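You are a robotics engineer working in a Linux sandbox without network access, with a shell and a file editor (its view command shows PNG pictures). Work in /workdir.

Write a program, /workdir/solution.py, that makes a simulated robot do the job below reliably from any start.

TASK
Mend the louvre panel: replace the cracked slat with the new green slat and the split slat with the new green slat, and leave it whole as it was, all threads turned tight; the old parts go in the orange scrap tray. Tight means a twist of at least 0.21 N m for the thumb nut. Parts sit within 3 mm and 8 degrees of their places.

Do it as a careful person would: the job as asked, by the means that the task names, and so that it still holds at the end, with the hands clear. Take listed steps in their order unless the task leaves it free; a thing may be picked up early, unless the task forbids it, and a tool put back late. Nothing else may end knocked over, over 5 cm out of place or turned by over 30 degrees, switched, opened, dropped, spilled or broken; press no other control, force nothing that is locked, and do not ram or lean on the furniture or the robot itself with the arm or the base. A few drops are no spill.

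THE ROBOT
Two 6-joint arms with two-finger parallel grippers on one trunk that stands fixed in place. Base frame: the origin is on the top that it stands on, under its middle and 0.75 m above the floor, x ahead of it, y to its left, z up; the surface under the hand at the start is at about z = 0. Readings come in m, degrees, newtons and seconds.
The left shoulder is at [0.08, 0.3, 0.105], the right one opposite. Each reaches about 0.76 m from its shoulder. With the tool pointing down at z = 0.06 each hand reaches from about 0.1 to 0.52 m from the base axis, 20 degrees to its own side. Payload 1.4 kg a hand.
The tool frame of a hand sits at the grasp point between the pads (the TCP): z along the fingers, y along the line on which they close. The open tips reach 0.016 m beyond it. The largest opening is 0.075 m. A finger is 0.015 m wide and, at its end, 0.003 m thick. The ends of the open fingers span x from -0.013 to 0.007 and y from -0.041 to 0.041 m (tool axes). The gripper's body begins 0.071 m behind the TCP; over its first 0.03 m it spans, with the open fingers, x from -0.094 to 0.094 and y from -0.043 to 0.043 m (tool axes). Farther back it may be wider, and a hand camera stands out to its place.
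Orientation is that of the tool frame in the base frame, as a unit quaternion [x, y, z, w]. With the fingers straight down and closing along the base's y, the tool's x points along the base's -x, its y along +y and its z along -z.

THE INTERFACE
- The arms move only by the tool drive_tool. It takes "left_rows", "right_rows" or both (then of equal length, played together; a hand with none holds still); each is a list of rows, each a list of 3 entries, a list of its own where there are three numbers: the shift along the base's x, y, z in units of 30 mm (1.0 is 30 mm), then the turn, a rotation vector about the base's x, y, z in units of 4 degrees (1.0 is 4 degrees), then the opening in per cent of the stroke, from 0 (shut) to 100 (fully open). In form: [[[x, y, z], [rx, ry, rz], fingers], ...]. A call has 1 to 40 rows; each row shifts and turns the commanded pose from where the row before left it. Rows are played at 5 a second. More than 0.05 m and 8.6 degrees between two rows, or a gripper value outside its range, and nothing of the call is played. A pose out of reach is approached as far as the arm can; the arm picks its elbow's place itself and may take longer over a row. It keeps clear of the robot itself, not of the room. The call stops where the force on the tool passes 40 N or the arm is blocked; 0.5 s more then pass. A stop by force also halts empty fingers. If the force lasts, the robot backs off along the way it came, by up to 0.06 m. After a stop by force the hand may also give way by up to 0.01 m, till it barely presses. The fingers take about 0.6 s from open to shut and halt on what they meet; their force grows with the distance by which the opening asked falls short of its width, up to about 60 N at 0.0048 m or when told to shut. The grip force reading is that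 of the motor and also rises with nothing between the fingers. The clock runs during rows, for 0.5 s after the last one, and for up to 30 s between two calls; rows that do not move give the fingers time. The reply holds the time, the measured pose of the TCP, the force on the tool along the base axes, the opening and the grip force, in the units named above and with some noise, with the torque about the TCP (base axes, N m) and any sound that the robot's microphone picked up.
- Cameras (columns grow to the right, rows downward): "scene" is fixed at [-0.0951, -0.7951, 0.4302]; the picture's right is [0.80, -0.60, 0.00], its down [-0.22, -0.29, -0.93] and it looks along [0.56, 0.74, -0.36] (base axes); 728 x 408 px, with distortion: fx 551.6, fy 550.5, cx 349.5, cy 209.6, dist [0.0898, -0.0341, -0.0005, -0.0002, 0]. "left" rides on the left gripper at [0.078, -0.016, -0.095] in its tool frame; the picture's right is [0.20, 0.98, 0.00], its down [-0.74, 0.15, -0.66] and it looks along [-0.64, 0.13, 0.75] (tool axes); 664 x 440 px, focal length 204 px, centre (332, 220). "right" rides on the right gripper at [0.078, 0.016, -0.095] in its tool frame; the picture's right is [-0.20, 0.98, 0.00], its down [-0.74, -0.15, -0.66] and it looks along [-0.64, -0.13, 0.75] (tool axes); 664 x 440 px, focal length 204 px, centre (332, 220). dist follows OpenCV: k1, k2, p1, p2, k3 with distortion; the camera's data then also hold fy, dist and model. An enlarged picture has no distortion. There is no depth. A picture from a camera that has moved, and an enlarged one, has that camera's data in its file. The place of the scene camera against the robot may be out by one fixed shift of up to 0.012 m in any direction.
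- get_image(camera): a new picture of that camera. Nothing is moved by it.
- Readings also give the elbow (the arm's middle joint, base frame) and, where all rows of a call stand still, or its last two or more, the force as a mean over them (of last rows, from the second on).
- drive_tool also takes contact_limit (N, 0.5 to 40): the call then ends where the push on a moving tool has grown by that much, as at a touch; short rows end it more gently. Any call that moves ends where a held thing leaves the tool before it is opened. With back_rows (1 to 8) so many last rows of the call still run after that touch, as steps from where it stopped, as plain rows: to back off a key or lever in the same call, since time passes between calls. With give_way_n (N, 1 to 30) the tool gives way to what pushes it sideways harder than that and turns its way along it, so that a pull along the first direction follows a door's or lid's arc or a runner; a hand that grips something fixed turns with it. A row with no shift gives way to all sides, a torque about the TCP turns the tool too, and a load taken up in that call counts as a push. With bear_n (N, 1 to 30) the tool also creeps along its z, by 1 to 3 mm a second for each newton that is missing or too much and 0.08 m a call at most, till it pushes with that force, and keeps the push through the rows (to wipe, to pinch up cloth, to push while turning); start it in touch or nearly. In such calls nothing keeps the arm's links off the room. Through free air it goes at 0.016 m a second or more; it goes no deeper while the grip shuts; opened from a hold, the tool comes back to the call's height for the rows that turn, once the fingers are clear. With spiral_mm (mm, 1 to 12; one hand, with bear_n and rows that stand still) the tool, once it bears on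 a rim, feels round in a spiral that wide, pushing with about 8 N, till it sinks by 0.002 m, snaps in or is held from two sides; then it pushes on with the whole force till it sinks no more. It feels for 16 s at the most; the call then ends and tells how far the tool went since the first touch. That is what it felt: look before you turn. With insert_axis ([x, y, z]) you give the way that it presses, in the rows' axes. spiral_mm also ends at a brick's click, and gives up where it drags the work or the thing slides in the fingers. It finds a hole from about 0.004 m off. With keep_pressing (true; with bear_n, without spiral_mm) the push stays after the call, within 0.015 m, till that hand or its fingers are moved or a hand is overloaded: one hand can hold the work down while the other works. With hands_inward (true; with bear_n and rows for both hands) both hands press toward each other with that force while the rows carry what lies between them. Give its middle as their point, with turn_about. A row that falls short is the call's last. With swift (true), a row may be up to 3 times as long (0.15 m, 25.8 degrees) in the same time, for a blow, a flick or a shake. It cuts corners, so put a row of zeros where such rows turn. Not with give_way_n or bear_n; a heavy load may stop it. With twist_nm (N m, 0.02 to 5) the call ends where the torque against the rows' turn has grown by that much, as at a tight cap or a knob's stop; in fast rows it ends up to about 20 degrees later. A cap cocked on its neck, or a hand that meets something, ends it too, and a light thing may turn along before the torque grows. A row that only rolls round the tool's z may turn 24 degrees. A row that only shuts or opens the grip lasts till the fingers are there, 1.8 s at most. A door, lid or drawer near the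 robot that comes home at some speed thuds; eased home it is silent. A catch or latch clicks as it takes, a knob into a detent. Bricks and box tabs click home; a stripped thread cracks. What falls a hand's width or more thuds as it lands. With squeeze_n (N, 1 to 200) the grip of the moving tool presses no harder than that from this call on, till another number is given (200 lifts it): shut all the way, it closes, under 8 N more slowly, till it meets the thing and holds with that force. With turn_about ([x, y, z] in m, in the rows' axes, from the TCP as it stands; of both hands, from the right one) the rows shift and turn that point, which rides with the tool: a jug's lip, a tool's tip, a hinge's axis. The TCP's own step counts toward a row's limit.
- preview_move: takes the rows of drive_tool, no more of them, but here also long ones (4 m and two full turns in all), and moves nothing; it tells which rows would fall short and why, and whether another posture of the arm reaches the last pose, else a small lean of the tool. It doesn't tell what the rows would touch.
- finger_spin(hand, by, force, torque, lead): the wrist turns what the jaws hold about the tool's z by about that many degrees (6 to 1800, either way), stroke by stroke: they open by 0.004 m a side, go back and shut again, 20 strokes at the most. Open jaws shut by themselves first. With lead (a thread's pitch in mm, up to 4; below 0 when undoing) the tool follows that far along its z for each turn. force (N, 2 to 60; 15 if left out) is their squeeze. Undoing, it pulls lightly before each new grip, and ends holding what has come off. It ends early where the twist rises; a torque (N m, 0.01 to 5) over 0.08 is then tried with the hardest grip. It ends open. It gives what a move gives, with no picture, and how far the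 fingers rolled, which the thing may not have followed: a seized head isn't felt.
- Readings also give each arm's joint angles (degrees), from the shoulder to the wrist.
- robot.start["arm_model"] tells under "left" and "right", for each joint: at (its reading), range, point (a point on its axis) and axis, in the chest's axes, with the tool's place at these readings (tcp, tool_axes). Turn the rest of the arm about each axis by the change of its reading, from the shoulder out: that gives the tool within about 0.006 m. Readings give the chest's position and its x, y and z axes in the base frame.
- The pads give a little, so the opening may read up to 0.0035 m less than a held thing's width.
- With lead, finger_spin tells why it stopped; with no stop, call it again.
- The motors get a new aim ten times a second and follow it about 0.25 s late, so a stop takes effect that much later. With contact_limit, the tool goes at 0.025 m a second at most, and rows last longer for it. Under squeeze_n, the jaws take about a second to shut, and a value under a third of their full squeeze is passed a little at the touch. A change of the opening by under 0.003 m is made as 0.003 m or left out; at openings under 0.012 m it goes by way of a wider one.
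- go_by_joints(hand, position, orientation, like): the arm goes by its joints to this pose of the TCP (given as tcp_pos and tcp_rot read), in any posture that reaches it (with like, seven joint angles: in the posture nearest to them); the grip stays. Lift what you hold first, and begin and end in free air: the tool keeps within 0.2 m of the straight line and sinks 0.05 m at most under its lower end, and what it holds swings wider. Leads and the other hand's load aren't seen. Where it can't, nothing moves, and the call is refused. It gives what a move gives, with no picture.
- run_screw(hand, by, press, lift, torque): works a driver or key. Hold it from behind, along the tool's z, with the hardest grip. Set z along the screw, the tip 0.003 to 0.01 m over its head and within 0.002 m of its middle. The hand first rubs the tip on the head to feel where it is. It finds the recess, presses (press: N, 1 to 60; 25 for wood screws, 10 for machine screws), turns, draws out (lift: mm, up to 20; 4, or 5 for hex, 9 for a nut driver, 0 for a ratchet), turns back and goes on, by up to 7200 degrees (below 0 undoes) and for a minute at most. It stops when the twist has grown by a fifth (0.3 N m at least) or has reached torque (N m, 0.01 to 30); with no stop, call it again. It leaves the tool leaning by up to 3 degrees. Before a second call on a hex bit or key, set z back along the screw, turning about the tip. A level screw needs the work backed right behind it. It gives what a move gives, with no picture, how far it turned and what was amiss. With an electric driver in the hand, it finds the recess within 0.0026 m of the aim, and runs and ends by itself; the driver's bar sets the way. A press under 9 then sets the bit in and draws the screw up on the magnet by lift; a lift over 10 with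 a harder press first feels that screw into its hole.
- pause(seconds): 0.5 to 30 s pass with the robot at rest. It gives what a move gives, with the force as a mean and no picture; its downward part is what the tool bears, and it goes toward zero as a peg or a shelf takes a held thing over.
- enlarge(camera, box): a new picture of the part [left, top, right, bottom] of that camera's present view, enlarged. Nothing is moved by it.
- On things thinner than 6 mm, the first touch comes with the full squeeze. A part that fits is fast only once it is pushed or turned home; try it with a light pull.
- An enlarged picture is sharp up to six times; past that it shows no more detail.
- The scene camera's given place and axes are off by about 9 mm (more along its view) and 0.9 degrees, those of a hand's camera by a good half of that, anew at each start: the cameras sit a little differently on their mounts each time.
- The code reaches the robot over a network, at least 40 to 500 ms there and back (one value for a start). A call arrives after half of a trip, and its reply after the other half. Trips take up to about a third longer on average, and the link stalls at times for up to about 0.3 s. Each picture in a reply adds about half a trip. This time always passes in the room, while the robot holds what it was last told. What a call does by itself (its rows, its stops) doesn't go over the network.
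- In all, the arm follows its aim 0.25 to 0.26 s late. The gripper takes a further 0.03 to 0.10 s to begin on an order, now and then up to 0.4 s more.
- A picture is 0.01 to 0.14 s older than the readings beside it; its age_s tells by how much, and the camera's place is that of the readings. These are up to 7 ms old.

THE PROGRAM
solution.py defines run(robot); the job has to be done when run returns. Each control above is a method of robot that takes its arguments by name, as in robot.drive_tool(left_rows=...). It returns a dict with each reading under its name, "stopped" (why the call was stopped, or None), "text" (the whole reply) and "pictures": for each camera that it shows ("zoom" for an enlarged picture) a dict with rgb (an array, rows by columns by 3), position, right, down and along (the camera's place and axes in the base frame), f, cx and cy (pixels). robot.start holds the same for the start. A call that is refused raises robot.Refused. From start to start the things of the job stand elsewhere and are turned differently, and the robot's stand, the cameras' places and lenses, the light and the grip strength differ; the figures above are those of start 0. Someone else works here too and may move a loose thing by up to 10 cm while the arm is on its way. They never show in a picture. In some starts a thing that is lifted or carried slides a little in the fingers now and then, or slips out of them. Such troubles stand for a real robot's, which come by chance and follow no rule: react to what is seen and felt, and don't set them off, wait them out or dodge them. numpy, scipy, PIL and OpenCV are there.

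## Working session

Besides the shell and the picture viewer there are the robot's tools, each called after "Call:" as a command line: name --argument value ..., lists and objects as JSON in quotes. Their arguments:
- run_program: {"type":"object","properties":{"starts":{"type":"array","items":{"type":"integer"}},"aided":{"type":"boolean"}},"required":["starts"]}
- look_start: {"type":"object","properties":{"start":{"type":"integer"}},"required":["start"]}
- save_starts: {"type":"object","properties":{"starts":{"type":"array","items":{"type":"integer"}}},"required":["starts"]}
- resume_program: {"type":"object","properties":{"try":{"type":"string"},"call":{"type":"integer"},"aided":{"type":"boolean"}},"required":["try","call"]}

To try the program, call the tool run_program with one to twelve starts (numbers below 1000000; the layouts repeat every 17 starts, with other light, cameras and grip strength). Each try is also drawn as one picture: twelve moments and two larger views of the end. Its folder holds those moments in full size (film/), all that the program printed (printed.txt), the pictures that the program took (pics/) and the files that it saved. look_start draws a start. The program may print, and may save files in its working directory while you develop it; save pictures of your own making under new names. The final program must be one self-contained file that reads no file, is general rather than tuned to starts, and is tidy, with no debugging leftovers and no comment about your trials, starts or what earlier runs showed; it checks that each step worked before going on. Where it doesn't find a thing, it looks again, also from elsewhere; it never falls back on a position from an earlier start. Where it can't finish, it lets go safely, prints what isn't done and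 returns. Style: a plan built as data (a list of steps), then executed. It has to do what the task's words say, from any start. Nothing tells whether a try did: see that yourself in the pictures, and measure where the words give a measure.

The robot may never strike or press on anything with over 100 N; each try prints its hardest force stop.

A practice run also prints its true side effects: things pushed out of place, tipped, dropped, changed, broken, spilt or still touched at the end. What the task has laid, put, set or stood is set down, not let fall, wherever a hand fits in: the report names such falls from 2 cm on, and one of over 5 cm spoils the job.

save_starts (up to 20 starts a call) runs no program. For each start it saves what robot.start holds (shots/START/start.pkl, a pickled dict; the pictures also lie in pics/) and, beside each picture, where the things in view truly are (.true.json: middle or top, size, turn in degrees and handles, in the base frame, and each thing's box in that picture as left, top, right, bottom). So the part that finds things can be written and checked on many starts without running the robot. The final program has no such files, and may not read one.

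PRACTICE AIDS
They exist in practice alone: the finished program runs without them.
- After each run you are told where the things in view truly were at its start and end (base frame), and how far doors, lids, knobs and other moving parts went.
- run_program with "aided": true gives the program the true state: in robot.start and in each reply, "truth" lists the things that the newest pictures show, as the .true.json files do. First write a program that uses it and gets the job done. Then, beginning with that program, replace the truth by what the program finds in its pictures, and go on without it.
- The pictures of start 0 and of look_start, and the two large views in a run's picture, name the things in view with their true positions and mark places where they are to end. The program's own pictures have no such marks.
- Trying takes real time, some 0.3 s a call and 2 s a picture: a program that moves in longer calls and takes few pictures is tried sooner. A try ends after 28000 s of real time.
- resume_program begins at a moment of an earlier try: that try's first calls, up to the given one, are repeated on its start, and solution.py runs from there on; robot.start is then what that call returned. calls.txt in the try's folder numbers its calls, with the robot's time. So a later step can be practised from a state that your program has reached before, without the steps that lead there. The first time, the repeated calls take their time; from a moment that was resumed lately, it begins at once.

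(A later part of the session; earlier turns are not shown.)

```bash
cd /workdir && cat src/d_arm.py src/e_room.py
```

```text
# ---------------------------------------------------------------- an arm

JOINTS = [0, 1, 3, 4, 5, 6]
STROKE = 0.075
STILL = np.zeros(6)
CLEAR = 0.095
STIFFNESS = 2500
HOMES = {"right": flat(0.25, -0.40, 0, 0.16) @ DOWN, "left": flat(0.24, 0.42, 0, 0.16) @ DOWN}
TIP_MARK = (0.0060, 0.0016, 0.0145)


class Arm:
    """One arm. Poses given to it and by it are true ones: its calibration corrects the readings."""

    def __init__(self, robot, side):
        self.robot, self.side = robot, side
        start = robot.start
        model, chest = start["arm_model"][side], np.array(start["chest position"])
        self.model_joints = np.radians(model["at"])[JOINTS]
        self.limits = np.radians(model["range"])[JOINTS]
        self.pivots = np.array(model["point"])[JOINTS] + chest
        self.axes = np.array(model["axis"])[JOINTS]
        self.model_tool = shift(*(np.array(model["tcp"]) + chest))
        self.model_tool[:3, :3] = Rotation.from_matrix(np.transpose(model["tool_axes"])).as_matrix()
        self.note(start)
        self.given_mount = self.mount = inv(self.read) @ camera_pose(start["pictures"][side])
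        self.errors, self.base = np.zeros(12), np.eye(4)
        self.fingers = 100.0
        self.partner = self.held = self.in_hand = self.grip = self.lost = None

    def note(self, reply):
        side = self.side
        self.read = shift(*reply[side + "_tcp_pos"])
        self.read[:3, :3] = Rotation.from_quat(reply[side + "_tcp_rot"]).as_matrix()
        self.joints = np.radians(reply[side + "_joint angles"])[JOINTS]
        self.opening = reply[side + "_opening"]
        self.force, self.torque = np.array(reply[side + "_ft_force"]), np.array(reply[side + "_torque"])
        return reply

    # kinematics

    def forward(self, joints):
        """The tool's pose and the Jacobian at these joint angles."""
        T, pivots, axes = np.eye(4), [], []
        turns = Rotation.from_rotvec(self.axes * (joints - self.model_joints)[:, None]).as_matrix()
        for pivot, axis, R in zip(self.pivots, self.axes, turns):
            pivots.append(apply(T, pivot))
            axes.append(T[:3, :3] @ axis)
            T = T @ np.r_[np.c_[R, pivot - R @ pivot], [[0, 0, 0, 1]]]
        T = T @ self.model_tool
        return T, np.c_[np.cross(axes, T[:3, 3] - pivots), axes].T

    def solve(self, goal):
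        """Joint angles that come nearest to a pose, position first, and the pose that they give."""
        joints, scale = self.joints.copy(), np.repeat([1, 0.05], 3)
        low, high = self.limits.T + np.radians([[1], [-1]])
        T, J = self.forward(joints)
        joints[-1] = (joints[-1] + gap(T, goal)[3:] @ J[3:, -1] + np.pi) % (2 * np.pi) - np.pi
        joints = np.clip(joints, low, high)
        for _ in range(60):
            T, J = self.forward(joints)
            miss, J = gap(T, goal) * scale, J * scale[:, None]
            pull = J.T @ miss
            J = J * ~((joints <= low) & (pull < 0) | (joints >= high) & (pull > 0))
            step = np.linalg.solve(J.T @ J + 1e-5 * np.eye(6), J.T @ miss)
            if np.abs(step).max() < 2e-4:
                break
            joints = np.clip(joints + step * min(1, 0.3 / np.abs(step).max()), low, high)
        return joints, T

    def correction(self, joints):
        """The motion from the read pose to the true one: each joint has an offset and a slope."""
        true_joints = joints + self.errors[:6] + self.errors[6:] * (joints - self.model_joints)
        return self.base @ self.forward(true_joints)[0] @ inv(self.forward(joints)[0])

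    def true_pose(self, read, joints):
        return self.correction(joints) @ read

    def read_pose(self, true):
        """What the readings will be at a true pose."""
        read = true
        for _ in range(2):
            read = inv(self.correction(self.solve(read)[0])) @ true
        return read

    def aim(self, true):
        """The readings to aim at for a true pose, or for the nearest one in reach."""
        read = self.read_pose(true)
        nearest = self.solve(read)[1]
        return read if distance(read, nearest) < 0.5 * MM else nearest

    @property
    def tool(self):
        return self.true_pose(self.read, self.joints)

    def reaches(self, goal):
        read = self.read_pose(goal)
        return distance(read, self.solve(read)[1]) < 2 * MM

    def has_room(self, goal, opening, obstacles, slack):
        """Whether the hand can get to a pose along its fingers."""
        path = [goal, goal @ shift(z=-0.01), goal @ shift(z=-0.03)]
        points = np.vstack([apply(pose, hand_points(opening)) for pose in path])
        stand = cylinder(*self.pivots[0, :2], 0.07, (0, 0.2))
        return overlap(points, obstacles + [stand]) < slack and self.reaches(path[0]) and self.reaches(path[-1])

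    # motion

    def row(self, step=STILL, fingers=None):
        fingers = self.fingers if fingers is None else fingers
        return [list(step[:3] / 0.03), list(np.degrees(step[3:]) / 4), fingers]

    def drive(self, rows, **options):
        reply = self.note(self.robot.drive_tool(**{self.side + "_rows": rows}, **options))
        if self.held and abs(self.opening - self.grip.width) > 3 * MM:
            self.lost, self.held = self.held, None
            raise Failed(f"a {self.lost[0]} slipped out of the fingers")
        return reply

    def head_for(self, read_goal, pace, gain=1.0, **options):
        step = gap(self.read, read_goal) * gain
        n = max(np.linalg.norm(step[:3]) / pace, np.linalg.norm(step[3:]) / np.radians(8), 1)
        n = min(int(np.ceil(n)), 39)
        return self.drive([self.row(step / n)] * n + [self.row()], **options)

    def move(self, goal, within=5 * MM, pace=0.025):
        """Go straight to a pose through free air and settle there."""
        read_goal = self.aim(goal)
        for attempt in range(3 if within > MM else 5):
            reply = self.head_for(read_goal, pace, 1.0 if attempt < 2 else 0.6)
            push = np.linalg.norm(self.force)
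            if push > 15:
                self.drive([self.row(np.r_[self.force / STIFFNESS + self.force / push * 5 * MM, 0, 0, 0])])
            if push > 15 or reply["stopped"]:
                raise Failed(f"the {self.side} arm met something on its way")
            if distance(self.read, read_goal) < within:
                break

    def travel(self, goal, within=5 * MM):
        """Go up, across and down to a pose, with the other arm out of the way."""
        if goal is not HOMES[self.side]:
            self.partner.go_home()
        height = max(CLEAR, min(self.tool[2, 3], goal[2, 3]))
        if distance(at_height(self.tool, 0), at_height(goal, 0)) > 0.012:
            if self.tool[2, 3] < height - 0.01:
                self.move(at_height(self.tool, height), within=0.02)
            if goal[2, 3] < height - 0.01:
                self.move(at_height(goal, height), within=0.02)
        self.move(goal, within)

    def go_home(self):
        if distance(self.tool, HOMES[self.side]) > 0.04:
            self.travel(HOMES[self.side], within=0.02)

    def pull(self, way, limit=9.0):
        """Shift the tool by a vector; tell whether something holds it back."""
        return bool(self.head_for(self.aim(shift(*way) @ self.tool), 4 * MM, contact_limit=limit)["stopped"])

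    def creep(self, goal, way, step=2.5 * MM, steer=True):
        """Go in short steps along a direction up to a pose; stop and tell where something resists."""
        for _ in range(40):
            left = (goal - self.tool)[:3, 3] @ way
            if left < 0.5 * MM:
                break
            if steer:
                ahead = shift(*(-way * max(left - step, 0))) @ goal
            else:
                ahead = shift(*(way * min(left, step))) @ self.tool
            self.head_for(self.aim(ahead), 4 * MM)
            if -self.force @ way > 3 or np.linalg.norm(self.torque) > 0.13:
                return True
        return False

    def ease(self, way):
        """Take back most of the push after a touch."""
        self.drive([self.row(np.r_[way * min(self.force @ way + 1, 0) / STIFFNESS, 0, 0, 0])])

    def wiggle(self, radius, yaw):
        """Feel round in widening circles, rocking about the upright."""
        a = np.linspace(0, 4 * np.pi, 21)
        reach = np.sin(np.pi * np.linspace(0, 1, 21) ** 1.5) ** 0.7
        path = np.c_[radius * np.cos(a), radius * np.sin(a), np.zeros((21, 3)), np.radians(yaw) * np.sin(1.5 * a)] * reach[:, None]
        self.drive([self.row(step) for step in np.diff(path, axis=0)] + [self.row()])

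    def set_fingers(self, opening, **options):
        self.fingers = float(np.clip(100 * opening / STROKE, 0, 100))
        self.drive([self.row()] * 2, **options)

    def rows_through(self, poses, fingers):
        reads = [self.read_pose(pose) for pose in poses]
        return [self.row(gap(a, b), fingers) for a, b in zip(reads, reads[1:])]

    # seeing

    def look(self):
        view = View(self.robot.get_image(camera=self.side)["pictures"][self.side], self)
        self.read, self.plain_view = view.read, view
        return view

    def zoom(self, points, margin=12):
        """An enlarged picture of these points in the room."""
        plain = self.plain_view
        pixels = plain.pixels(apply(inv(self.tool @ self.mount), points))
        low, high = pixels.min(0) - margin, pixels.max(0) + margin
        half = plain.size / 2 * np.clip(((high - low) / plain.size).max(), 1 / 6, 1)
        middle = np.clip((low + high) / 2, half, plain.size - half)
        window = [int(round(v)) for v in (*(middle - half), *(middle + half))]
        return View(self.robot.enlarge(camera=self.side, box=window)["pictures"]["zoom"], self)

    def tip_marks(self, opening):
        x, y, z = TIP_MARK
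        return np.array([(x, s * (opening / 2 + y), z) for s in both(1)])

    def find_tips(self, view):
        """Pixels of the two fingertips against the bare table."""
        marks = apply(inv(self.mount), self.tip_marks(view.opening))
        image = view.image
        warmth = image[..., 0] - image[..., 2]
        tips = []
        for pixel, scale in zip(view.pixels(marks), view.f / marks[:, 2]):
            half = int(0.014 * scale)
            u, v = np.maximum(pixel.astype(int) - half, 0)
            window = warmth[v:v + 2 * half, u:u + 2 * half]
            table, finger = np.median(window[:4]), np.percentile(window, 2)
            dark = window < (table + finger) / 2
            labels = cv2.connectedComponents(np.uint8(dark))[1]
            rim = labels[-1][labels[-1] > 0]
            if table - finger < 25 or not len(rim):
                return None
            rows, columns = np.nonzero(labels == np.bincount(rim).argmax())
            top = rows < rows.min() + 1.4 * MM * scale
            tips.append((u + columns[top].mean() + 0.5, v + rows[top].mean() + 0.5))
        return np.array(tips)

    def calibrate_mount(self):
        """Find where the camera sits on the hand from the fingertips at two openings."""
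        self.look()
        sightings = []
        for opening in (0.03, STROKE):
            self.set_fingers(opening)
            view = self.zoom(apply(self.tool, self.tip_marks(STROKE)), margin=30)
            tips = self.find_tips(view)
            if tips is None:
                return False
            sightings.append((view, tips))

        def mount(x):
            return shift(*x[:3]) @ self.given_mount @ from_twist(np.r_[0, 0, 0, x[3:]])

        def misses(x):
            seen = [view.pixels(apply(inv(mount(x)), self.tip_marks(view.opening))) - tips for view, tips in sightings]
            return np.r_[np.ravel(seen), x[:3] / 0.006, x[3:] / np.radians(0.3)]

        result = least_squares(misses, np.zeros(6), x_scale=0.01)
        if np.abs(result.fun[:8]).max() > 2.0:
            return False
        self.mount = mount(result.x)
        return True

    def calibrate_joints(self, sightings):
        """Find the joint errors from [(view, pose of one still, level thing in that view's camera)]."""
        first = sightings[0][0].camera @ sightings[0][1]
        spread = np.radians(np.repeat([2.5, 0.5], 6))

        def misses(x):
            self.errors = x[3:]
            thing = flat(x[0], x[1], np.degrees(x[2]))
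            out = [gap(view.tool, thing @ inv(seen) @ inv(self.mount)) for view, seen in sightings]
            return np.r_[np.ravel(out / np.repeat([0.8 * MM, np.radians(0.2)], 3)), x[3:] / spread]

        start = np.r_[first[:2, 3], np.radians(heading(first)), self.errors]
        result = least_squares(misses, start, x_scale=0.01, loss="soft_l1", f_scale=1.5)
        misfit = np.sqrt(np.mean(misses(result.x) ** 2))
        return flat(*result.x[:2], np.degrees(result.x[2])), misfit


# ---------------------------------------------------------------- finding things

NEAR, FAR = -1, 1
FRAME, TRAY, REST = ("frame", 0), ("tray", 0), ("rest", 0)
NEW_SLATS = [("slat", "new 0"), ("slat", "new 1")]
SLOTS = [shift(0, 0.031, REST_Z), shift(0, -0.031, REST_Z)]
SEATS = {**{("nut", s): shift(s * STUD_X, 0, STRIP_TOP) for s in both(1)},
         **{("strip", s): flat(s * STUD_X, 0, 90, RAIL_TOP) for s in both(1)},
         **{("slat", i): shift(0, y, SLAT_Z) for i, y in enumerate(SLAT_Y)}}
SOLIDS = {"frame": frame_solids(), "tray": tray_solids(), "rest": rest_solids(),
          "nut": nut_solids(), "strip": strip_solids(), "slat": slat_solids()}
FOOTPRINTS = {"frame": (0.105, 0.15), "tray": (0.115, 0.075), "rest": (0.1, 0.065),
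              "nut": (0.014, 0.014), "strip": (0.148, 0.0145), "slat": (0.086, 0.022)}

# How a thing shows from above: its colour, its pattern at some heights, and its pose over that pattern.
Look = namedtuple("Look", "tell patches heights yaws pose")
LOOKS = {
    "frame": Look(is_green, [(0.125, 0.17, -1), (0.105, 0.15, 1), (0.075, 0.124, 0)], [STRIP_TOP], range(-60, 61, 4), shift()),
    "tray": Look(is_orange, [(0.135, 0.095, -1), (0.115, 0.075, 1)], [0.002, 0.03], range(-88, 91, 2), shift()),
    "strip": Look(is_green, [(0.165, 0.026, -1), (0.148, 0.0145, 1)], [0.008], range(-90, 90, 3), shift()),
    "nut": Look(is_brass, [(0.021, 0.021, -1), (0.016, 0.016, 0), (0.011, 0.011, 1)], [0.014], [0], shift()),
    "slat": Look(is_green, [(0.1, 0.034, -1), (0.086, 0.022, 0), (0.073, 0.02, 1)], [0.009], range(-88, 91, 4),
                 shift(z=0.0075) @ turn(x=90 - SLAT_LEAN)),
    "racked slat": Look(is_green, [(0.1, 0.032, -1), (0.086, 0.022, 0), (0.073, 0.012, 1)], [REST_Z], range(-60, 61, 4),
                        shift(z=REST_Z)),
}

# How a loose part can lie: axes through its middle with z across its flat side, the turns about them that leave
# it the same, the attitudes that a fall leaves it in, the spread of a fall, and the tilt that still counts as flat.
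Body = namedtuple("Body", "axes same attitudes spread flat")
BODIES = {
    "nut": Body(shift(z=0.0098), [turn(z=a + b) for a in (0, 90, 30, -30, 60, -60) for b in (0, 180)],
                [turn(), turn(x=180), turn(x=90), turn(x=-90), turn(y=90), turn(y=-90)], (18, 18, 18, 20, 20, 20), 18),
    "strip": Body(shift(z=0.005), [turn(), turn(x=180), turn(z=180), turn(y=180)],
                  [turn(), turn(), turn(x=90)], (25, 22, 18, 12, 6, 12), 4),
    "slat": Body(turn(x=SLAT_LEAN - 90), [turn(), turn(x=180)],
                 [turn(), turn(x=55), turn(x=-55)], (18, 18, 18, 20, 6, 12), 20),
}
SURE, LIKELY, FAINT = 0.55, 0.35, 0.15
CELL = 0.004
TABLE = np.dstack([*np.mgrid[0.06:0.5:CELL, -0.56:0.56:CELL], np.zeros((110, 280))])
LOOKOUT, ELBOW_ROOM = 0.19, 0.16
LOOKS_ROUND = ((0, 0, 0.14), (-0.04, -0.07, 0.2), (0.04, 0.07, 0.2), (0, -0.16, 0.35), (0, 0.16, 0.35))


def settled(kind, pose):
    """The pose of a loose part, made flat if it is nearly so; a nut gets a level x axis."""
    body = BODIES[kind]
    T = pose @ body.axes
    if kind == "nut":
        across = np.cross(UP, T[:3, 2]) if body.flat < tilt(T) < 180 - body.flat else np.array([1.0, 0, 0])
        T = T @ turn(z=np.degrees(np.arctan2(across @ T[:3, 1], across @ T[:3, 0])))
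    up = T[2, :3]
    nearest = np.sign(up) * (np.abs(up) == np.abs(up).max())
    if up @ nearest > np.cos(np.radians(body.flat)):
        T = T @ turn(*np.degrees(np.cross(nearest, up)))
    return T @ inv(body.axes)


def same_poses(kind, pose):
    body = BODIES[kind]
    return [pose @ body.axes @ T @ inv(body.axes) for T in body.same]


def overhead(arm, x, y, z):
    """The hand pointing down over a place, or over the nearest one where the arm has room."""
    shoulder_x, shoulder_y = arm.pivots[0, :2]
    nearest = max(0.17, shoulder_x + np.sqrt(max(ELBOW_ROOM ** 2 - (y - shoulder_y) ** 2, 0)))
    poses = [flat(a, y, 0, z) @ DOWN for a in np.linspace(np.clip(x, nearest, 0.43), nearest, 8)]
    return next((pose for pose in poses if arm.reaches(pose)), poses[-1])


class Room:
    """What is known of the table: the poses of things, what sits in the frame, and where the top is bare."""

    def __init__(self, right, left):
        self.right, self.left = right, left
        self.pose = {}
        self.astray = {}
        self.seated = set(SEATS)
        self.bare = np.zeros(TABLE.shape[:2], bool)

    def solids(self, thing):
        parts = sorted(self.seated) if thing == FRAME else []
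        return SOLIDS[thing[0]] + [solid for part in parts for solid in moved(SOLIDS[part[0]], SEATS[part])]

    def loads(self, without=None):
        return [solid for arm in (self.right, self.left) if arm.held not in (None, without)
                for solid in moved(SOLIDS[arm.held[0]], arm.tool @ arm.in_hand)]

    def scenery(self, without=None):
        return self.loads(without) + [solid for thing, pose in self.pose.items() if thing != without
                                      for solid in moved(self.solids(thing), pose)]

    def survey(self, arm, x, y):
        """Look down on a place from high up, and note where the table is bare."""
        arm.travel(overhead(arm, min(x - 0.08, 0.3), y, LOOKOUT), within=0.02)
        view = arm.look()
        colours, seen = view.colours(TABLE, self.scenery())
        self.bare[seen] = is_bare(colours[seen])
        return view

    def candidates(self, view, thing, look, around, reach, count=4):
        """Poses [(share, pose)] at which a thing may be seen, the best fitting first."""
        known = [pose[:2, 3] for other, pose in self.pose.items() if other != thing and other[0] == thing[0]]
        fits = []
        for score, place in search(view, look, around, reach, self.loads(), count):
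            if score > 0.3 and all(np.linalg.norm(place[:2, 3] - other) > 0.02 for other in known):
                spread = (12, 12, 12, 5, 5, 5) if thing == FRAME else (8, 8, 4, 12 if thing[0] == "slat" else 2, 2, 4)
                pose, share = fit([view], self.solids(thing), place @ look.pose, spread, self.scenery(thing), (12, 8, 4, 3, 1.5))
                fits.append((share, pose))
                if share > SURE:
                    break
        return sorted(fits, key=lambda found: -found[0])

    def find(self, arm, thing, around, look):
        """Look for a thing from above, first around a place and then from elsewhere."""
        self.pose.pop(thing, None)
        for dx, dy, reach in LOOKS_ROUND:
            view = self.survey(arm, around[0] + dx, around[1] + dy)
            for share, pose in self.candidates(view, thing, look, around, reach)[:1]:
                if share > LIKELY:
                    self.pose[thing] = pose
                    return
        raise Failed(f"a {thing[0]} is not to be seen")

    def find_rest(self, around):
        """Find the new slats that are still on the rest, and the rest under them."""
        racked = [slat for slat in NEW_SLATS if REST not in self.pose or slat in self.pose]
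        for thing in racked + [REST]:
            self.pose.pop(thing, None)
        for slat in racked:
            self.find(self.left, slat, around, LOOKS["racked slat"])
        for slat, pose in zip(racked, sorted((self.pose[slat] for slat in racked), key=lambda pose: -pose[1, 3])):
            self.pose[slat], self.pose[REST] = pose, level(pose @ inv(SLOTS[NEW_SLATS.index(slat)]))

    def sight(self, thing, views, enough=FAINT):
        """Bring a thing's pose up to date from close by; False if it is not where it was."""
        kind, before, others = thing[0], self.pose[thing], self.scenery(thing)
        spread = (5, 5, 3, 1, 1, 3)
        if kind == "slat":
            spread = (5, 5, 3, 4, 2, 3)
        elif kind in BODIES:
            before = settled(kind, before)
        else:
            before = level(before)
        pose, share = fit(views, self.solids(thing), before, spread, others)
        if share < SURE and len(views) > 1:
            sought = seek(views, SOLIDS[kind], LOOKS[kind].tell, [before], (8, 8, 6, 5, 3, 3), others)
            pose, share = max((pose, share), sought, key=lambda found: found[1])
        seen = share > SURE or (share > enough and distance(before, pose, lever=FOOTPRINTS[kind][0]) < 5 * MM)
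        if seen:
            self.pose[thing] = pose
        return seen

    def approach(self, arm, thing, stance, within=3 * MM):
        """Go to the pose stance(pose of the frame or tray), and see the thing from there."""
        for enough in (LIKELY, FAINT, FAINT, FAINT):
            before = self.pose[thing]
            arm.travel(stance(before), within)
            if self.sight(thing, [arm.look()], enough):
                return
            try:
                self.find(arm, thing, before[:2, 3], LOOKS[thing[0]])
            finally:
                self.pose.setdefault(thing, before)
        raise Failed(f"the {thing[0]} does not stay in sight")

    def arm_for(self, pose):
        return self.right if pose[1, 3] < 0.08 else self.left

    def places_to_search(self, kind, last):
        """Where a part was last, and then wherever its colour shows."""
        yield level(last)
        x, y = last[:2, 3]
        for dx, dy, reach in LOOKS_ROUND:
            view = self.survey(self.arm_for(shift(x, y + dy)), x + dx, y + dy)
            for score, place in search(view, LOOKS[kind], (x, y), reach, self.scenery(), 2):
                if score > 0.25:
                    yield place

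    def views_round(self, kind, place):
        """Three enlarged views of a place, with the things under it brought up to date."""
        arm, (x, y) = self.arm_for(place), place[:2, 3]
        half = np.add(FOOTPRINTS[kind], 0.045)
        window, wide, close = apply(place, [(a, b, 0.02) for a in both(half[0]) for b in both(half[1])]), [], []
        for dx, dy in ((-0.06, 0), (0, -0.05), (0, 0.05)):
            arm.travel(overhead(arm, x + dx, y + dy, 0.115), within=0.01)
            wide.append(arm.look())
            close.append(arm.zoom(window))
        for thing in (FRAME, REST, TRAY):
            if np.linalg.norm(self.pose[thing][:2, 3] - (x, y)) < 0.25:
                pose, share = fit(wide, self.solids(thing), level(self.pose[thing]), (5, 5, 3, 1, 1, 3), self.scenery(thing))
                if share > FAINT:
                    self.pose[thing] = pose
        return close

    def locate(self, part):
        """Find a part that has gone astray, however it lies."""
        kind, body = part[0], BODIES[part[0]]
        solids = moved(SOLIDS[kind], inv(body.axes))
        for place in self.places_to_search(kind, self.astray[part]):
            views = self.views_round(kind, place)
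            guesses = [raised(place, 0.022) @ attitude for attitude in body.attitudes]
            pose, share = seek(views, solids, LOOKS[kind].tell, guesses, body.spread, self.scenery())
            if share > FAINT:
                del self.astray[part]
                self.pose[part] = min(same_poses(kind, pose @ inv(body.axes)), key=tilt)
                return self.note_if_seated(part)
        raise Failed(f"a {kind} is not to be seen")

    def sits_in(self, seat, pose):
        kind = seat[0]
        offs = [to_twist(inv(self.pose[FRAME] @ SEATS[seat]) @ T) for T in same_poses(kind, pose)]
        if kind == "nut":
            return np.linalg.norm(offs[0][:2]) < 3 * MM and offs[0][2] < 0.011 and tilt(pose) < 15
        ends = FOOTPRINTS[kind][0]
        return any((np.abs(off) < (3.5 * MM, 3 * MM, 3.5 * MM, 0.25, 3 * MM / ends, 3 * MM / ends)).all() for off in offs)

    def note_if_seated(self, part):
        for seat in set(SEATS) - self.seated:
            if seat[0] == part[0] and self.sits_in(seat, self.pose[part]):
                self.seated.add(seat)
                del self.pose[part]
                return

    def free_spots(self, footprint, wish, room):
        """Level poses at which a footprint has bare table around it, those with room and near a wished one first."""
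        free = self.bare.copy()
        for thing, pose in self.pose.items():
            free &= (np.abs(apply(inv(level(pose)), TABLE)[..., :2]) > FOOTPRINTS[thing[0]]).any(-1)
        clearance = cv2.distanceTransform(np.uint8(free), cv2.DIST_L2, 5) * CELL
        radius = int(np.hypot(*footprint) / CELL) + 1
        cells = np.dstack([*np.mgrid[-radius:radius + 1, -radius:radius + 1] * CELL, np.zeros((2 * radius + 1,) * 2)])
        away = np.linalg.norm(TABLE[..., :2] - wish[:2, 3], axis=-1)
        yaws, scores = heading(wish) + np.array([0, -8, 8, -16, 16]), []
        for yaw in yaws:
            covered = (np.abs(apply(turn(z=-yaw), cells)[..., :2]) <= footprint).all(-1)
            least = cv2.erode(clearance, np.uint8(covered), borderValue=0)
            scores.append(np.where(least > 0, np.minimum(least, room) - 0.08 * away - 1e-4 * abs(yaw - yaws[0]), -1))
        scores = np.array(scores)
        while scores.max() > -1:
            k, i, j = np.unravel_index(scores.argmax(), scores.shape)
            yield flat(*TABLE[i, j, :2], yaws[k])
            scores[:, np.linalg.norm(TABLE - TABLE[i, j], axis=-1) < 0.015] = -1
```

```bash
cd /workdir && sed -n 1,340p src/f_job.py
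```

```text
# ---------------------------------------------------------------- grips

# A way to hold a part: the tool's pose in the part's axes, the opening before the grip, and the width held.
Grip = namedtuple("Grip", "tool gap width")
MOST_LEAN = 38


def nut_grip(pitch=0, aside=0.0, height=0.0082):
    return Grip(BODIES["nut"].axes @ turn(x=pitch) @ flat(0, aside, 90, height) @ DOWN, 0.038, 0.0268)


def strip_grip(x=-0.012, on_edge=False):
    tool = turn(x=90) @ shift(x, 0, 0.018) if on_edge else shift(x, 0, 0.0138)
    return Grip(BODIES["strip"].axes @ tool @ DOWN, *((0.022, 0.009) if on_edge else (0.038, 0.028)))


def edge_grip(x=-0.015, height=0.0197):
    """A slat by its faces, over its upper edge."""
    return Grip(turn(x=SLAT_LEAN) @ shift(x, 0, height) @ DOWN, 0.016, 0.005)


def side_grip(x=0.0, height=0.0095, opening=0.06):
    """A slat across its width."""
    return Grip(BODIES["slat"].axes @ shift(x, 0, height) @ DOWN, opening, 0.042)


# The grips with which parts go into the frame, and those for parts that lie anyhow; the better ones first.
GRIPS = {"nut": nut_grip(), "strip": strip_grip(), "slat": edge_grip()}
SIDE_GRIPS = [side_grip(x, height, opening) for height in (0.0095, 0.013) for opening in (0.06, 0.052) for x in (0, -0.03, 0.03)]
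ANY_GRIPS = {
    "nut": [nut_grip(s * pitch, aside, height) for pitch in (0, 20, 52, 62, 75, 90, 142, 150, 160, 180) for s in both(1)
            for height, aside in ((0.0105, 0), (0.0115, 0.004), (0.0115, -0.004), (0.0138, 0.004), (0.0138, -0.007))],
    "strip": [strip_grip(x, on_edge) for x in (-0.012, 0.02, -0.04, 0.05, -0.07) for on_edge in (False, True)],
    "slat": SIDE_GRIPS + [edge_grip(x, height) for height in (0.0197, 0.028) for x in (-0.015, 0.02, -0.045)],
}
PAD_PLANE = np.array([1, 0, 1, 0, 1, 0])


# ---------------------------------------------------------------- the job

TURNING_HEIGHT, CARRYING_HEIGHT = 0.0225, 0.074
PITCH, THREAD = MM, 6 * MM
LOOSEN, TIGHTEN = (-45, 135), (135, -45)
HOLD_DOWN = np.array([0, 0, -9 / STIFFNESS, 0, 0, 0])
TIGHT = 0.37


class Job:
    """The steps of the plan. Each can be begun again after take_stock, and goes on from what it finds."""

    def __init__(self, robot):
        self.right, self.left = Arm(robot, "right"), Arm(robot, "left")
        self.right.partner, self.left.partner = self.left, self.right
        self.room = Room(self.right, self.left)
        self.damaged, self.missed = [], []
        self.spots, self.unscrewed = {}, set()

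    @property
    def frame(self):
        return self.room.pose[FRAME]

    def hover(self, place, within=3 * MM):
        """Take the right hand to a pose that is given in the frame's axes, and see the frame from there."""
        self.room.approach(self.right, FRAME, lambda frame: level(frame) @ place, within=within)

    # getting ready

    def first_sight(self, arm, stance, around):
        """Find the frame with an arm whose wrist may be off by some degrees; return the view, if it is there."""
        arm.errors, arm.base = np.zeros(12), np.eye(4)
        arm.travel(stance, within=0.02)
        view, found = arm.look(), []
        for wrist in ((0, 0), (4, 0), (-4, 0), (0, 4), (0, -4), (4, 4), (4, -4), (-4, 4), (-4, -4)):
            arm.errors[3:5] = np.radians(wrist)
            found += [(share, inv(view.camera) @ pose)
                      for share, pose in self.room.candidates(view, FRAME, LOOKS["frame"], around, 0.2, count=1)]
        arm.errors = np.zeros(12)
        share, seen = max(found, key=lambda entry: entry[0], default=(0, None))
        return (view, seen) if share > LIKELY else None

    def calibrate_mount(self, arm, places):
        for place in places:
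            arm.travel(place @ shift(z=0.07) @ DOWN, within=0.02)
            if arm.calibrate_mount():
                return
        raise Failed(f"the {arm.side} fingertips are not to be seen")

    def calibrate_joints(self, arm, first, viewpoints):
        """Look at the frame from several sides; return its pose as this arm sees it, if the views agree."""
        sightings = [first]
        frame, misfit = arm.calibrate_joints(sightings)
        for x, y, z, yaw, roll in viewpoints:
            arm.travel(frame @ flat(x, y, yaw, z) @ turn(x=roll) @ DOWN, within=0.02)
            view = arm.look()
            pose, share = fit([view], self.room.solids(FRAME), frame, (10, 10, 10, 3, 3, 3), reaches=(10, 5, 3, 1.5))
            if share > LIKELY:
                sightings.append((view, inv(view.camera) @ pose))
                frame, misfit = arm.calibrate_joints(sightings)
        print("DEV", len(sightings), misfit, np.degrees(arm.errors).round(2), fmt6(gap(arm.given_mount, arm.mount)))
        return frame if len(sightings) > len(viewpoints) / 2 + 1 and misfit < 2 else None

    def calibrate_right(self):
        arm = self.right
        viewpoints = [(-0.09, -0.02, 0.11, -20, 0), (-0.08, 0, 0.11, 90, 0), (0.07, 0, 0.10, 80, 0), (0.07, 0, 0.10, 0, 0),
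                      (0, 0.10, 0.12, 0, 35), (0, -0.06, 0.12, 0, 35), (-0.04, 0.08, 0.14, 0, 0)]
        bare_places = [flat(-0.02, 0.175, 90), flat(-0.04, -0.225), flat(-0.02, -0.26, 90), flat(-0.04, 0.23)]
        for x, y in ((0.26, -0.17), (0.22, -0.24), (0.29, -0.10), (0.26, -0.33), (0.26, 0.0)):
            first = self.first_sight(arm, flat(x, y, 0, LOOKOUT) @ DOWN, (x + 0.08, y))
            if first:
                frame = arm.calibrate_joints([first])[0]
                self.calibrate_mount(arm, [frame @ place for place in bare_places])
                frame = self.calibrate_joints(arm, first, viewpoints)
                if frame is not None:
                    self.room.pose[FRAME] = frame
                    return
        raise Failed("the right arm does not get a clear sight of the frame")

    def calibrate_left(self):
        """The left arm is also made to agree with the right one on where the frame is."""
        arm, frame = self.left, level(self.frame)
        self.calibrate_mount(arm, [flat(x, y) for x, y in ((0.27, 0.36), (0.16, 0.06), (0.38, 0.02), (0.2, 0.45))])
        viewpoints = [(-0.1, 0.15, 0.11, -30, 0), (-0.04, 0.05, 0.13, 0, -30), (-0.12, 0.2, 0.12, -55, 0),
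                      (-0.02, 0.2, 0.12, 0, -35), (-0.1, 0.15, 0.12, 30, 0)]
        for x, y in ((-0.1, 0.14), (-0.06, 0.1), (-0.12, 0.18)):
            first = self.first_sight(arm, frame @ flat(x, y, -10, 0.17) @ DOWN, frame[:2, 3])
            seen = self.calibrate_joints(arm, first, viewpoints) if first else None
            if seen is not None:
                if distance(seen, frame) > 0.03:
                    self.hover(flat(-0.05, 0.03, 0, 0.14) @ DOWN, within=0.01)
                arm.base = level(self.frame) @ inv(seen)
                return
        raise Failed("the left arm does not get a clear sight of the frame")

    def find_damage(self):
        """Cracks show as lines that are not green on a slat's upper face."""
        x, z = np.mgrid[-0.06:0.06:0.002, -0.012:0.0141:0.001]
        face = apply(turn(x=SLAT_LEAN), np.dstack([x, np.full_like(x, 0.0032), z]))
        for y in (0.09, 0.03, 0.14):
            self.hover(flat(-0.05, y, 0, 0.14) @ DOWN, within=0.01)
            cracked = []
            for i in range(len(SLAT_Y)):
                colours, seen = self.right.plain_view.colours(apply(self.frame @ SEATS["slat", i], face), self.room.scenery())
                cracked.append(np.mean(greenness(colours[seen]) < 0) if seen.sum() > 50 else 0.0)
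            order = np.argsort(cracked)[::-1]
            print("DEV", np.round(cracked, 3))
            if cracked[order[1]] > 0.02 + 3 * cracked[order[2]]:
                self.damaged = [("slat", int(i)) for i in sorted(order[:2], reverse=True)]
                return
        raise Failed("the two damaged slats cannot be told from the others")

    def find_supplies(self):
        self.room.find(self.left, TRAY, (0.3, 0.34), LOOKS["tray"])
        self.room.find_rest((0.3, 0.2))

    # taking hold

    def choose_grip(self, arm, part, grips):
        """The first grip that suits a loose part as it lies, and the index of the part's same pose that it is meant for."""
        pose = settled(part[0], self.room.pose[part])
        poses = same_poses(part[0], raised(pose, max(0, -apply(pose, corners(SOLIDS[part[0]]))[:, 2].min())))
        obstacles = self.room.scenery(part)
        for slack in (MM, 4 * MM):
            for grip in grips:
                for index, pose in enumerate(poses):
                    tool = pose @ grip.tool
                    misses = sum(distance(tool, other) < 4 * MM for other in self.missed)
                    if lean(tool) < 56 and misses < 2 and arm.has_room(tool, grip.gap, obstacles, slack):
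                        return grip, index
        return None

    def close_on(self, arm, part, pose, grip):
        """Shut the fingers on a part at a pose; the pads centre and square it."""
        off = to_twist(inv(arm.tool) @ pose @ grip.tool)
        arm.set_fingers(0)
        print("DEV gripped", fmt6(off), arm.opening)
        if abs(arm.opening - grip.width) > 3 * MM:
            self.missed.append(pose @ grip.tool)
            raise Failed(f"the fingers did not get hold of a {part[0]}")
        arm.held, arm.grip, arm.in_hand = part, grip, from_twist(off * PAD_PLANE) @ inv(grip.tool)
        self.missed.clear()
        self.room.pose.pop(part, None)
        self.room.seated.discard(part)

    def reach_in(self, arm, goal):
        """Go the last way to a grip along the fingers."""
        arm.move(goal @ shift(z=-0.025), within=2 * MM)
        if arm.creep(goal, goal[:3, 2], step=5 * MM):
            arm.ease(goal[:3, 2])

    def lift(self, arm, height):
        if arm.pull(height * UP):
            raise Failed(f"a {arm.held[0]} is stuck")

    def pick_up(self, arm, part, grips):
        """See a loose part from two places and pick it up; if it is not there, find it and hold nothing."""
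        room, kind = self.room, part[0]
        choice = self.choose_grip(arm, part, grips)
        if not choice:
            room.astray[part] = room.pose.pop(part)
            raise Failed(f"a {kind} lies where the fingers cannot get at it")
        grip, index = choice

        def pose():
            return same_poses(kind, settled(kind, room.pose[part]))[index]

        def view():
            plain = arm.look()
            return arm.zoom(apply(room.pose[part], corners(SOLIDS[kind])), margin=16) if kind == "nut" else plain

        arm.set_fingers(grip.gap)
        tool = pose() @ grip.tool
        beside = max((tool @ shift(0, y, -0.062) for y in both(0.04)), key=lambda T: T[2, 3] + 0.01 * arm.reaches(T))
        arm.travel(beside, within=0.008)
        views = [view()]
        arm.move(tool @ shift(z=-0.05), within=3 * MM)
        if not room.sight(part, views + [view()], LIKELY):
            return self.look_for(part)
        if distance(tool, pose() @ grip.tool) > 0.008 and not self.choose_grip(arm, part, [grip]):
            return
        arm.move(pose() @ grip.tool @ shift(z=-0.03), within=2 * MM)
        room.sight(part, views + [view()], LIKELY)
        goal = pose() @ grip.tool
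        if grip.width == SIDE_GRIPS[0].width and goal[2, 3] < 0.025:
            self.reach_in(arm, raised(goal, 0.003))
            arm.creep(raised(goal, -0.006), -UP, step=1.5 * MM)
            arm.ease(-UP)
        else:
            self.reach_in(arm, goal)
        self.close_on(arm, part, pose(), grip)
        self.lift(arm, 0.02 if kind == "nut" else 0.04)

    def look_for(self, part):
        room = self.room
        on_rest = part in NEW_SLATS and distance(room.pose[part], room.pose[REST] @ SLOTS[NEW_SLATS.index(part)]) < 0.02
        if on_rest and not room.sight(REST, [room.survey(self.left, *room.pose[REST][:2, 3])]):
            return room.find_rest(room.pose[REST][:2, 3])
        room.astray[part] = room.pose.pop(part)
        room.locate(part)

    def take_out(self, part):
        """Take a strip or a slat out of the frame."""
        arm, grip = self.right, GRIPS[part[0]]
        place = SEATS[part] @ grip.tool
        arm.set_fingers(grip.gap)
        self.hover(place @ shift(z=-0.05))
        arm.move(self.frame @ place @ shift(z=-0.028), within=2 * MM)
        self.room.sight(FRAME, [arm.look()])
        self.reach_in(arm, self.frame @ place)
        self.close_on(arm, part, self.frame @ SEATS[part], grip)
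        self.lift(arm, 0.04)

    def fetch(self, part):
        """Get a part into the right hand with the grip that it goes into the frame with."""
        arm, kind = self.right, part[0]
        for _ in range(9):
            if part in self.room.seated:
                self.unscrew(part) if kind == "nut" else self.take_out(part)
            elif self.choose_grip(arm, part, [GRIPS[kind]]):
                self.pick_up(arm, part, [GRIPS[kind]])
            elif part in NEW_SLATS:
                self.fetch_left(part, SIDE_GRIPS)
                self.put_away(self.left)
            else:
                self.shift_fallen(part)
            if arm.held:
                return
        raise Failed(f"a {kind} cannot be got hold of")

    def fetch_left(self, slat, grips):
        """Get a slat into the left hand; the right one lays it down for that where needed."""
        for _ in range(6):
            if slat in self.room.seated:
                self.take_out(slat)
                self.put_away(self.right)
            elif self.room.pose[slat][1, 3] > -0.03 and self.choose_grip(self.left, slat, grips):
                self.pick_up(self.left, slat, grips)
            else:
                self.shift_fallen(slat)
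            if self.left.held:
                return
        raise Failed("the left hand cannot get hold of a slat")

    def shift_fallen(self, part):
        """Pick a part up as it lies, and lay it down better."""
        grips = ANY_GRIPS[part[0]]
        arm = self.right if part[0] != "slat" or self.choose_grip(self.right, part, grips) else self.left
        turning = part[0] == "nut" and tilt(self.room.pose[part]) > 60
        spot = self.turning_spot(part) if turning else self.spot_for(part)
        self.pick_up(arm, part, grips)
        if arm.held:
            self.lay_down(arm, spot @ LOOKS[part[0]].pose)
            self.look_for(part)

    def inspect_hold(self, arm):
        """See in close pictures how the held part lies in the fingers."""
        kind, plain = arm.held[0], arm.look()
        in_hand = from_twist(to_twist(arm.in_hand @ arm.grip.tool) * PAD_PLANE) @ inv(arm.grip.tool)
        window = [(-0.105, 0, 0), (-0.02, 0, 0)] if kind == "slat" else corners(SOLIDS["nut"][:1])
        views = [arm.zoom(apply(arm.tool @ in_hand, window))] + [plain] * (kind != "nut")
        tool, solids, others = views[0].tool, moved(SOLIDS[kind], in_hand), self.room.scenery(arm.held)
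        pose, share = fit(views, solids, tool, (3, 0.3, 5, 0.1, 0.3 if kind == "nut" else 1.5, 0.3), others)
        if share < SURE:
            sought = seek(views, solids, LOOKS[kind].tell, [tool], (7, 0.3, 5, 0.1, 5, 0.3), others)
            pose, share = max((pose, share), (sought[0], sought[1] - 0.1), key=lambda found: found[1])
        print("DEV in hand", fmt(arm.in_hand @ arm.grip.tool), "->", fmt(inv(tool) @ pose @ in_hand @ arm.grip.tool), "%.2f" % share)
        if share > LIKELY:
            arm.in_hand = inv(tool) @ pose @ in_hand

    # letting go

    def let_go(self, arm, back):
        """Open the fingers and draw them back along their length."""
        arm.held = None
        arm.set_fingers(min(arm.grip.gap, arm.grip.width + 0.011))
        arm.pull(-back * arm.tool[:3, 2])

    def lay_down(self, arm, pose):
        """Lower the held part until it touches, as near to a pose as the hand can lean, and let it tip the rest."""
        part, axes = arm.held, BODIES[arm.held[0]].axes
        points = corners(SOLIDS[part[0]])
        rolled = [pose @ axes @ turn(x=roll) @ inv(axes) for roll in sorted(range(-180, 180, 2), key=abs)]
        held = min(rolled, key=lambda T: max(lean(T @ inv(arm.in_hand)), MOST_LEAN + 3 * (part[0] == "slat")))
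        foot = points[apply(held, points)[:, 2].argmin()]
        if held is not rolled[0] and pose[2, 3] < REST_Z - 0.005:
            held = shift(*(apply(pose, foot) - apply(held, foot))) @ held
            held = raised(held, apply(pose, points)[:, 2].min() - apply(held, foot)[2])
        goal = held @ inv(arm.in_hand)
        arm.travel(raised(goal, 0.014), within=3 * MM)
        touched = arm.creep(raised(goal, -0.012), -UP, step=3 * MM)
        print("DEV set down", touched, fmt6(gap(goal, arm.tool)), arm.force, arm.torque)
        arm.ease(-UP)
        self.room.pose[part] = shift(*(arm.tool - goal)[:2, 3]) @ pose
        self.let_go(arm, 0.04)

    def find_spot(self, footprint, wish, room, usable, count=30, yaws=(0,)):
        for dy in (0, -0.08, 0.08):
            self.room.survey(self.right, wish[0, 3] - 0.05, wish[1, 3] + dy)
            for spot in islice(self.room.free_spots(footprint, wish, room), count):
```

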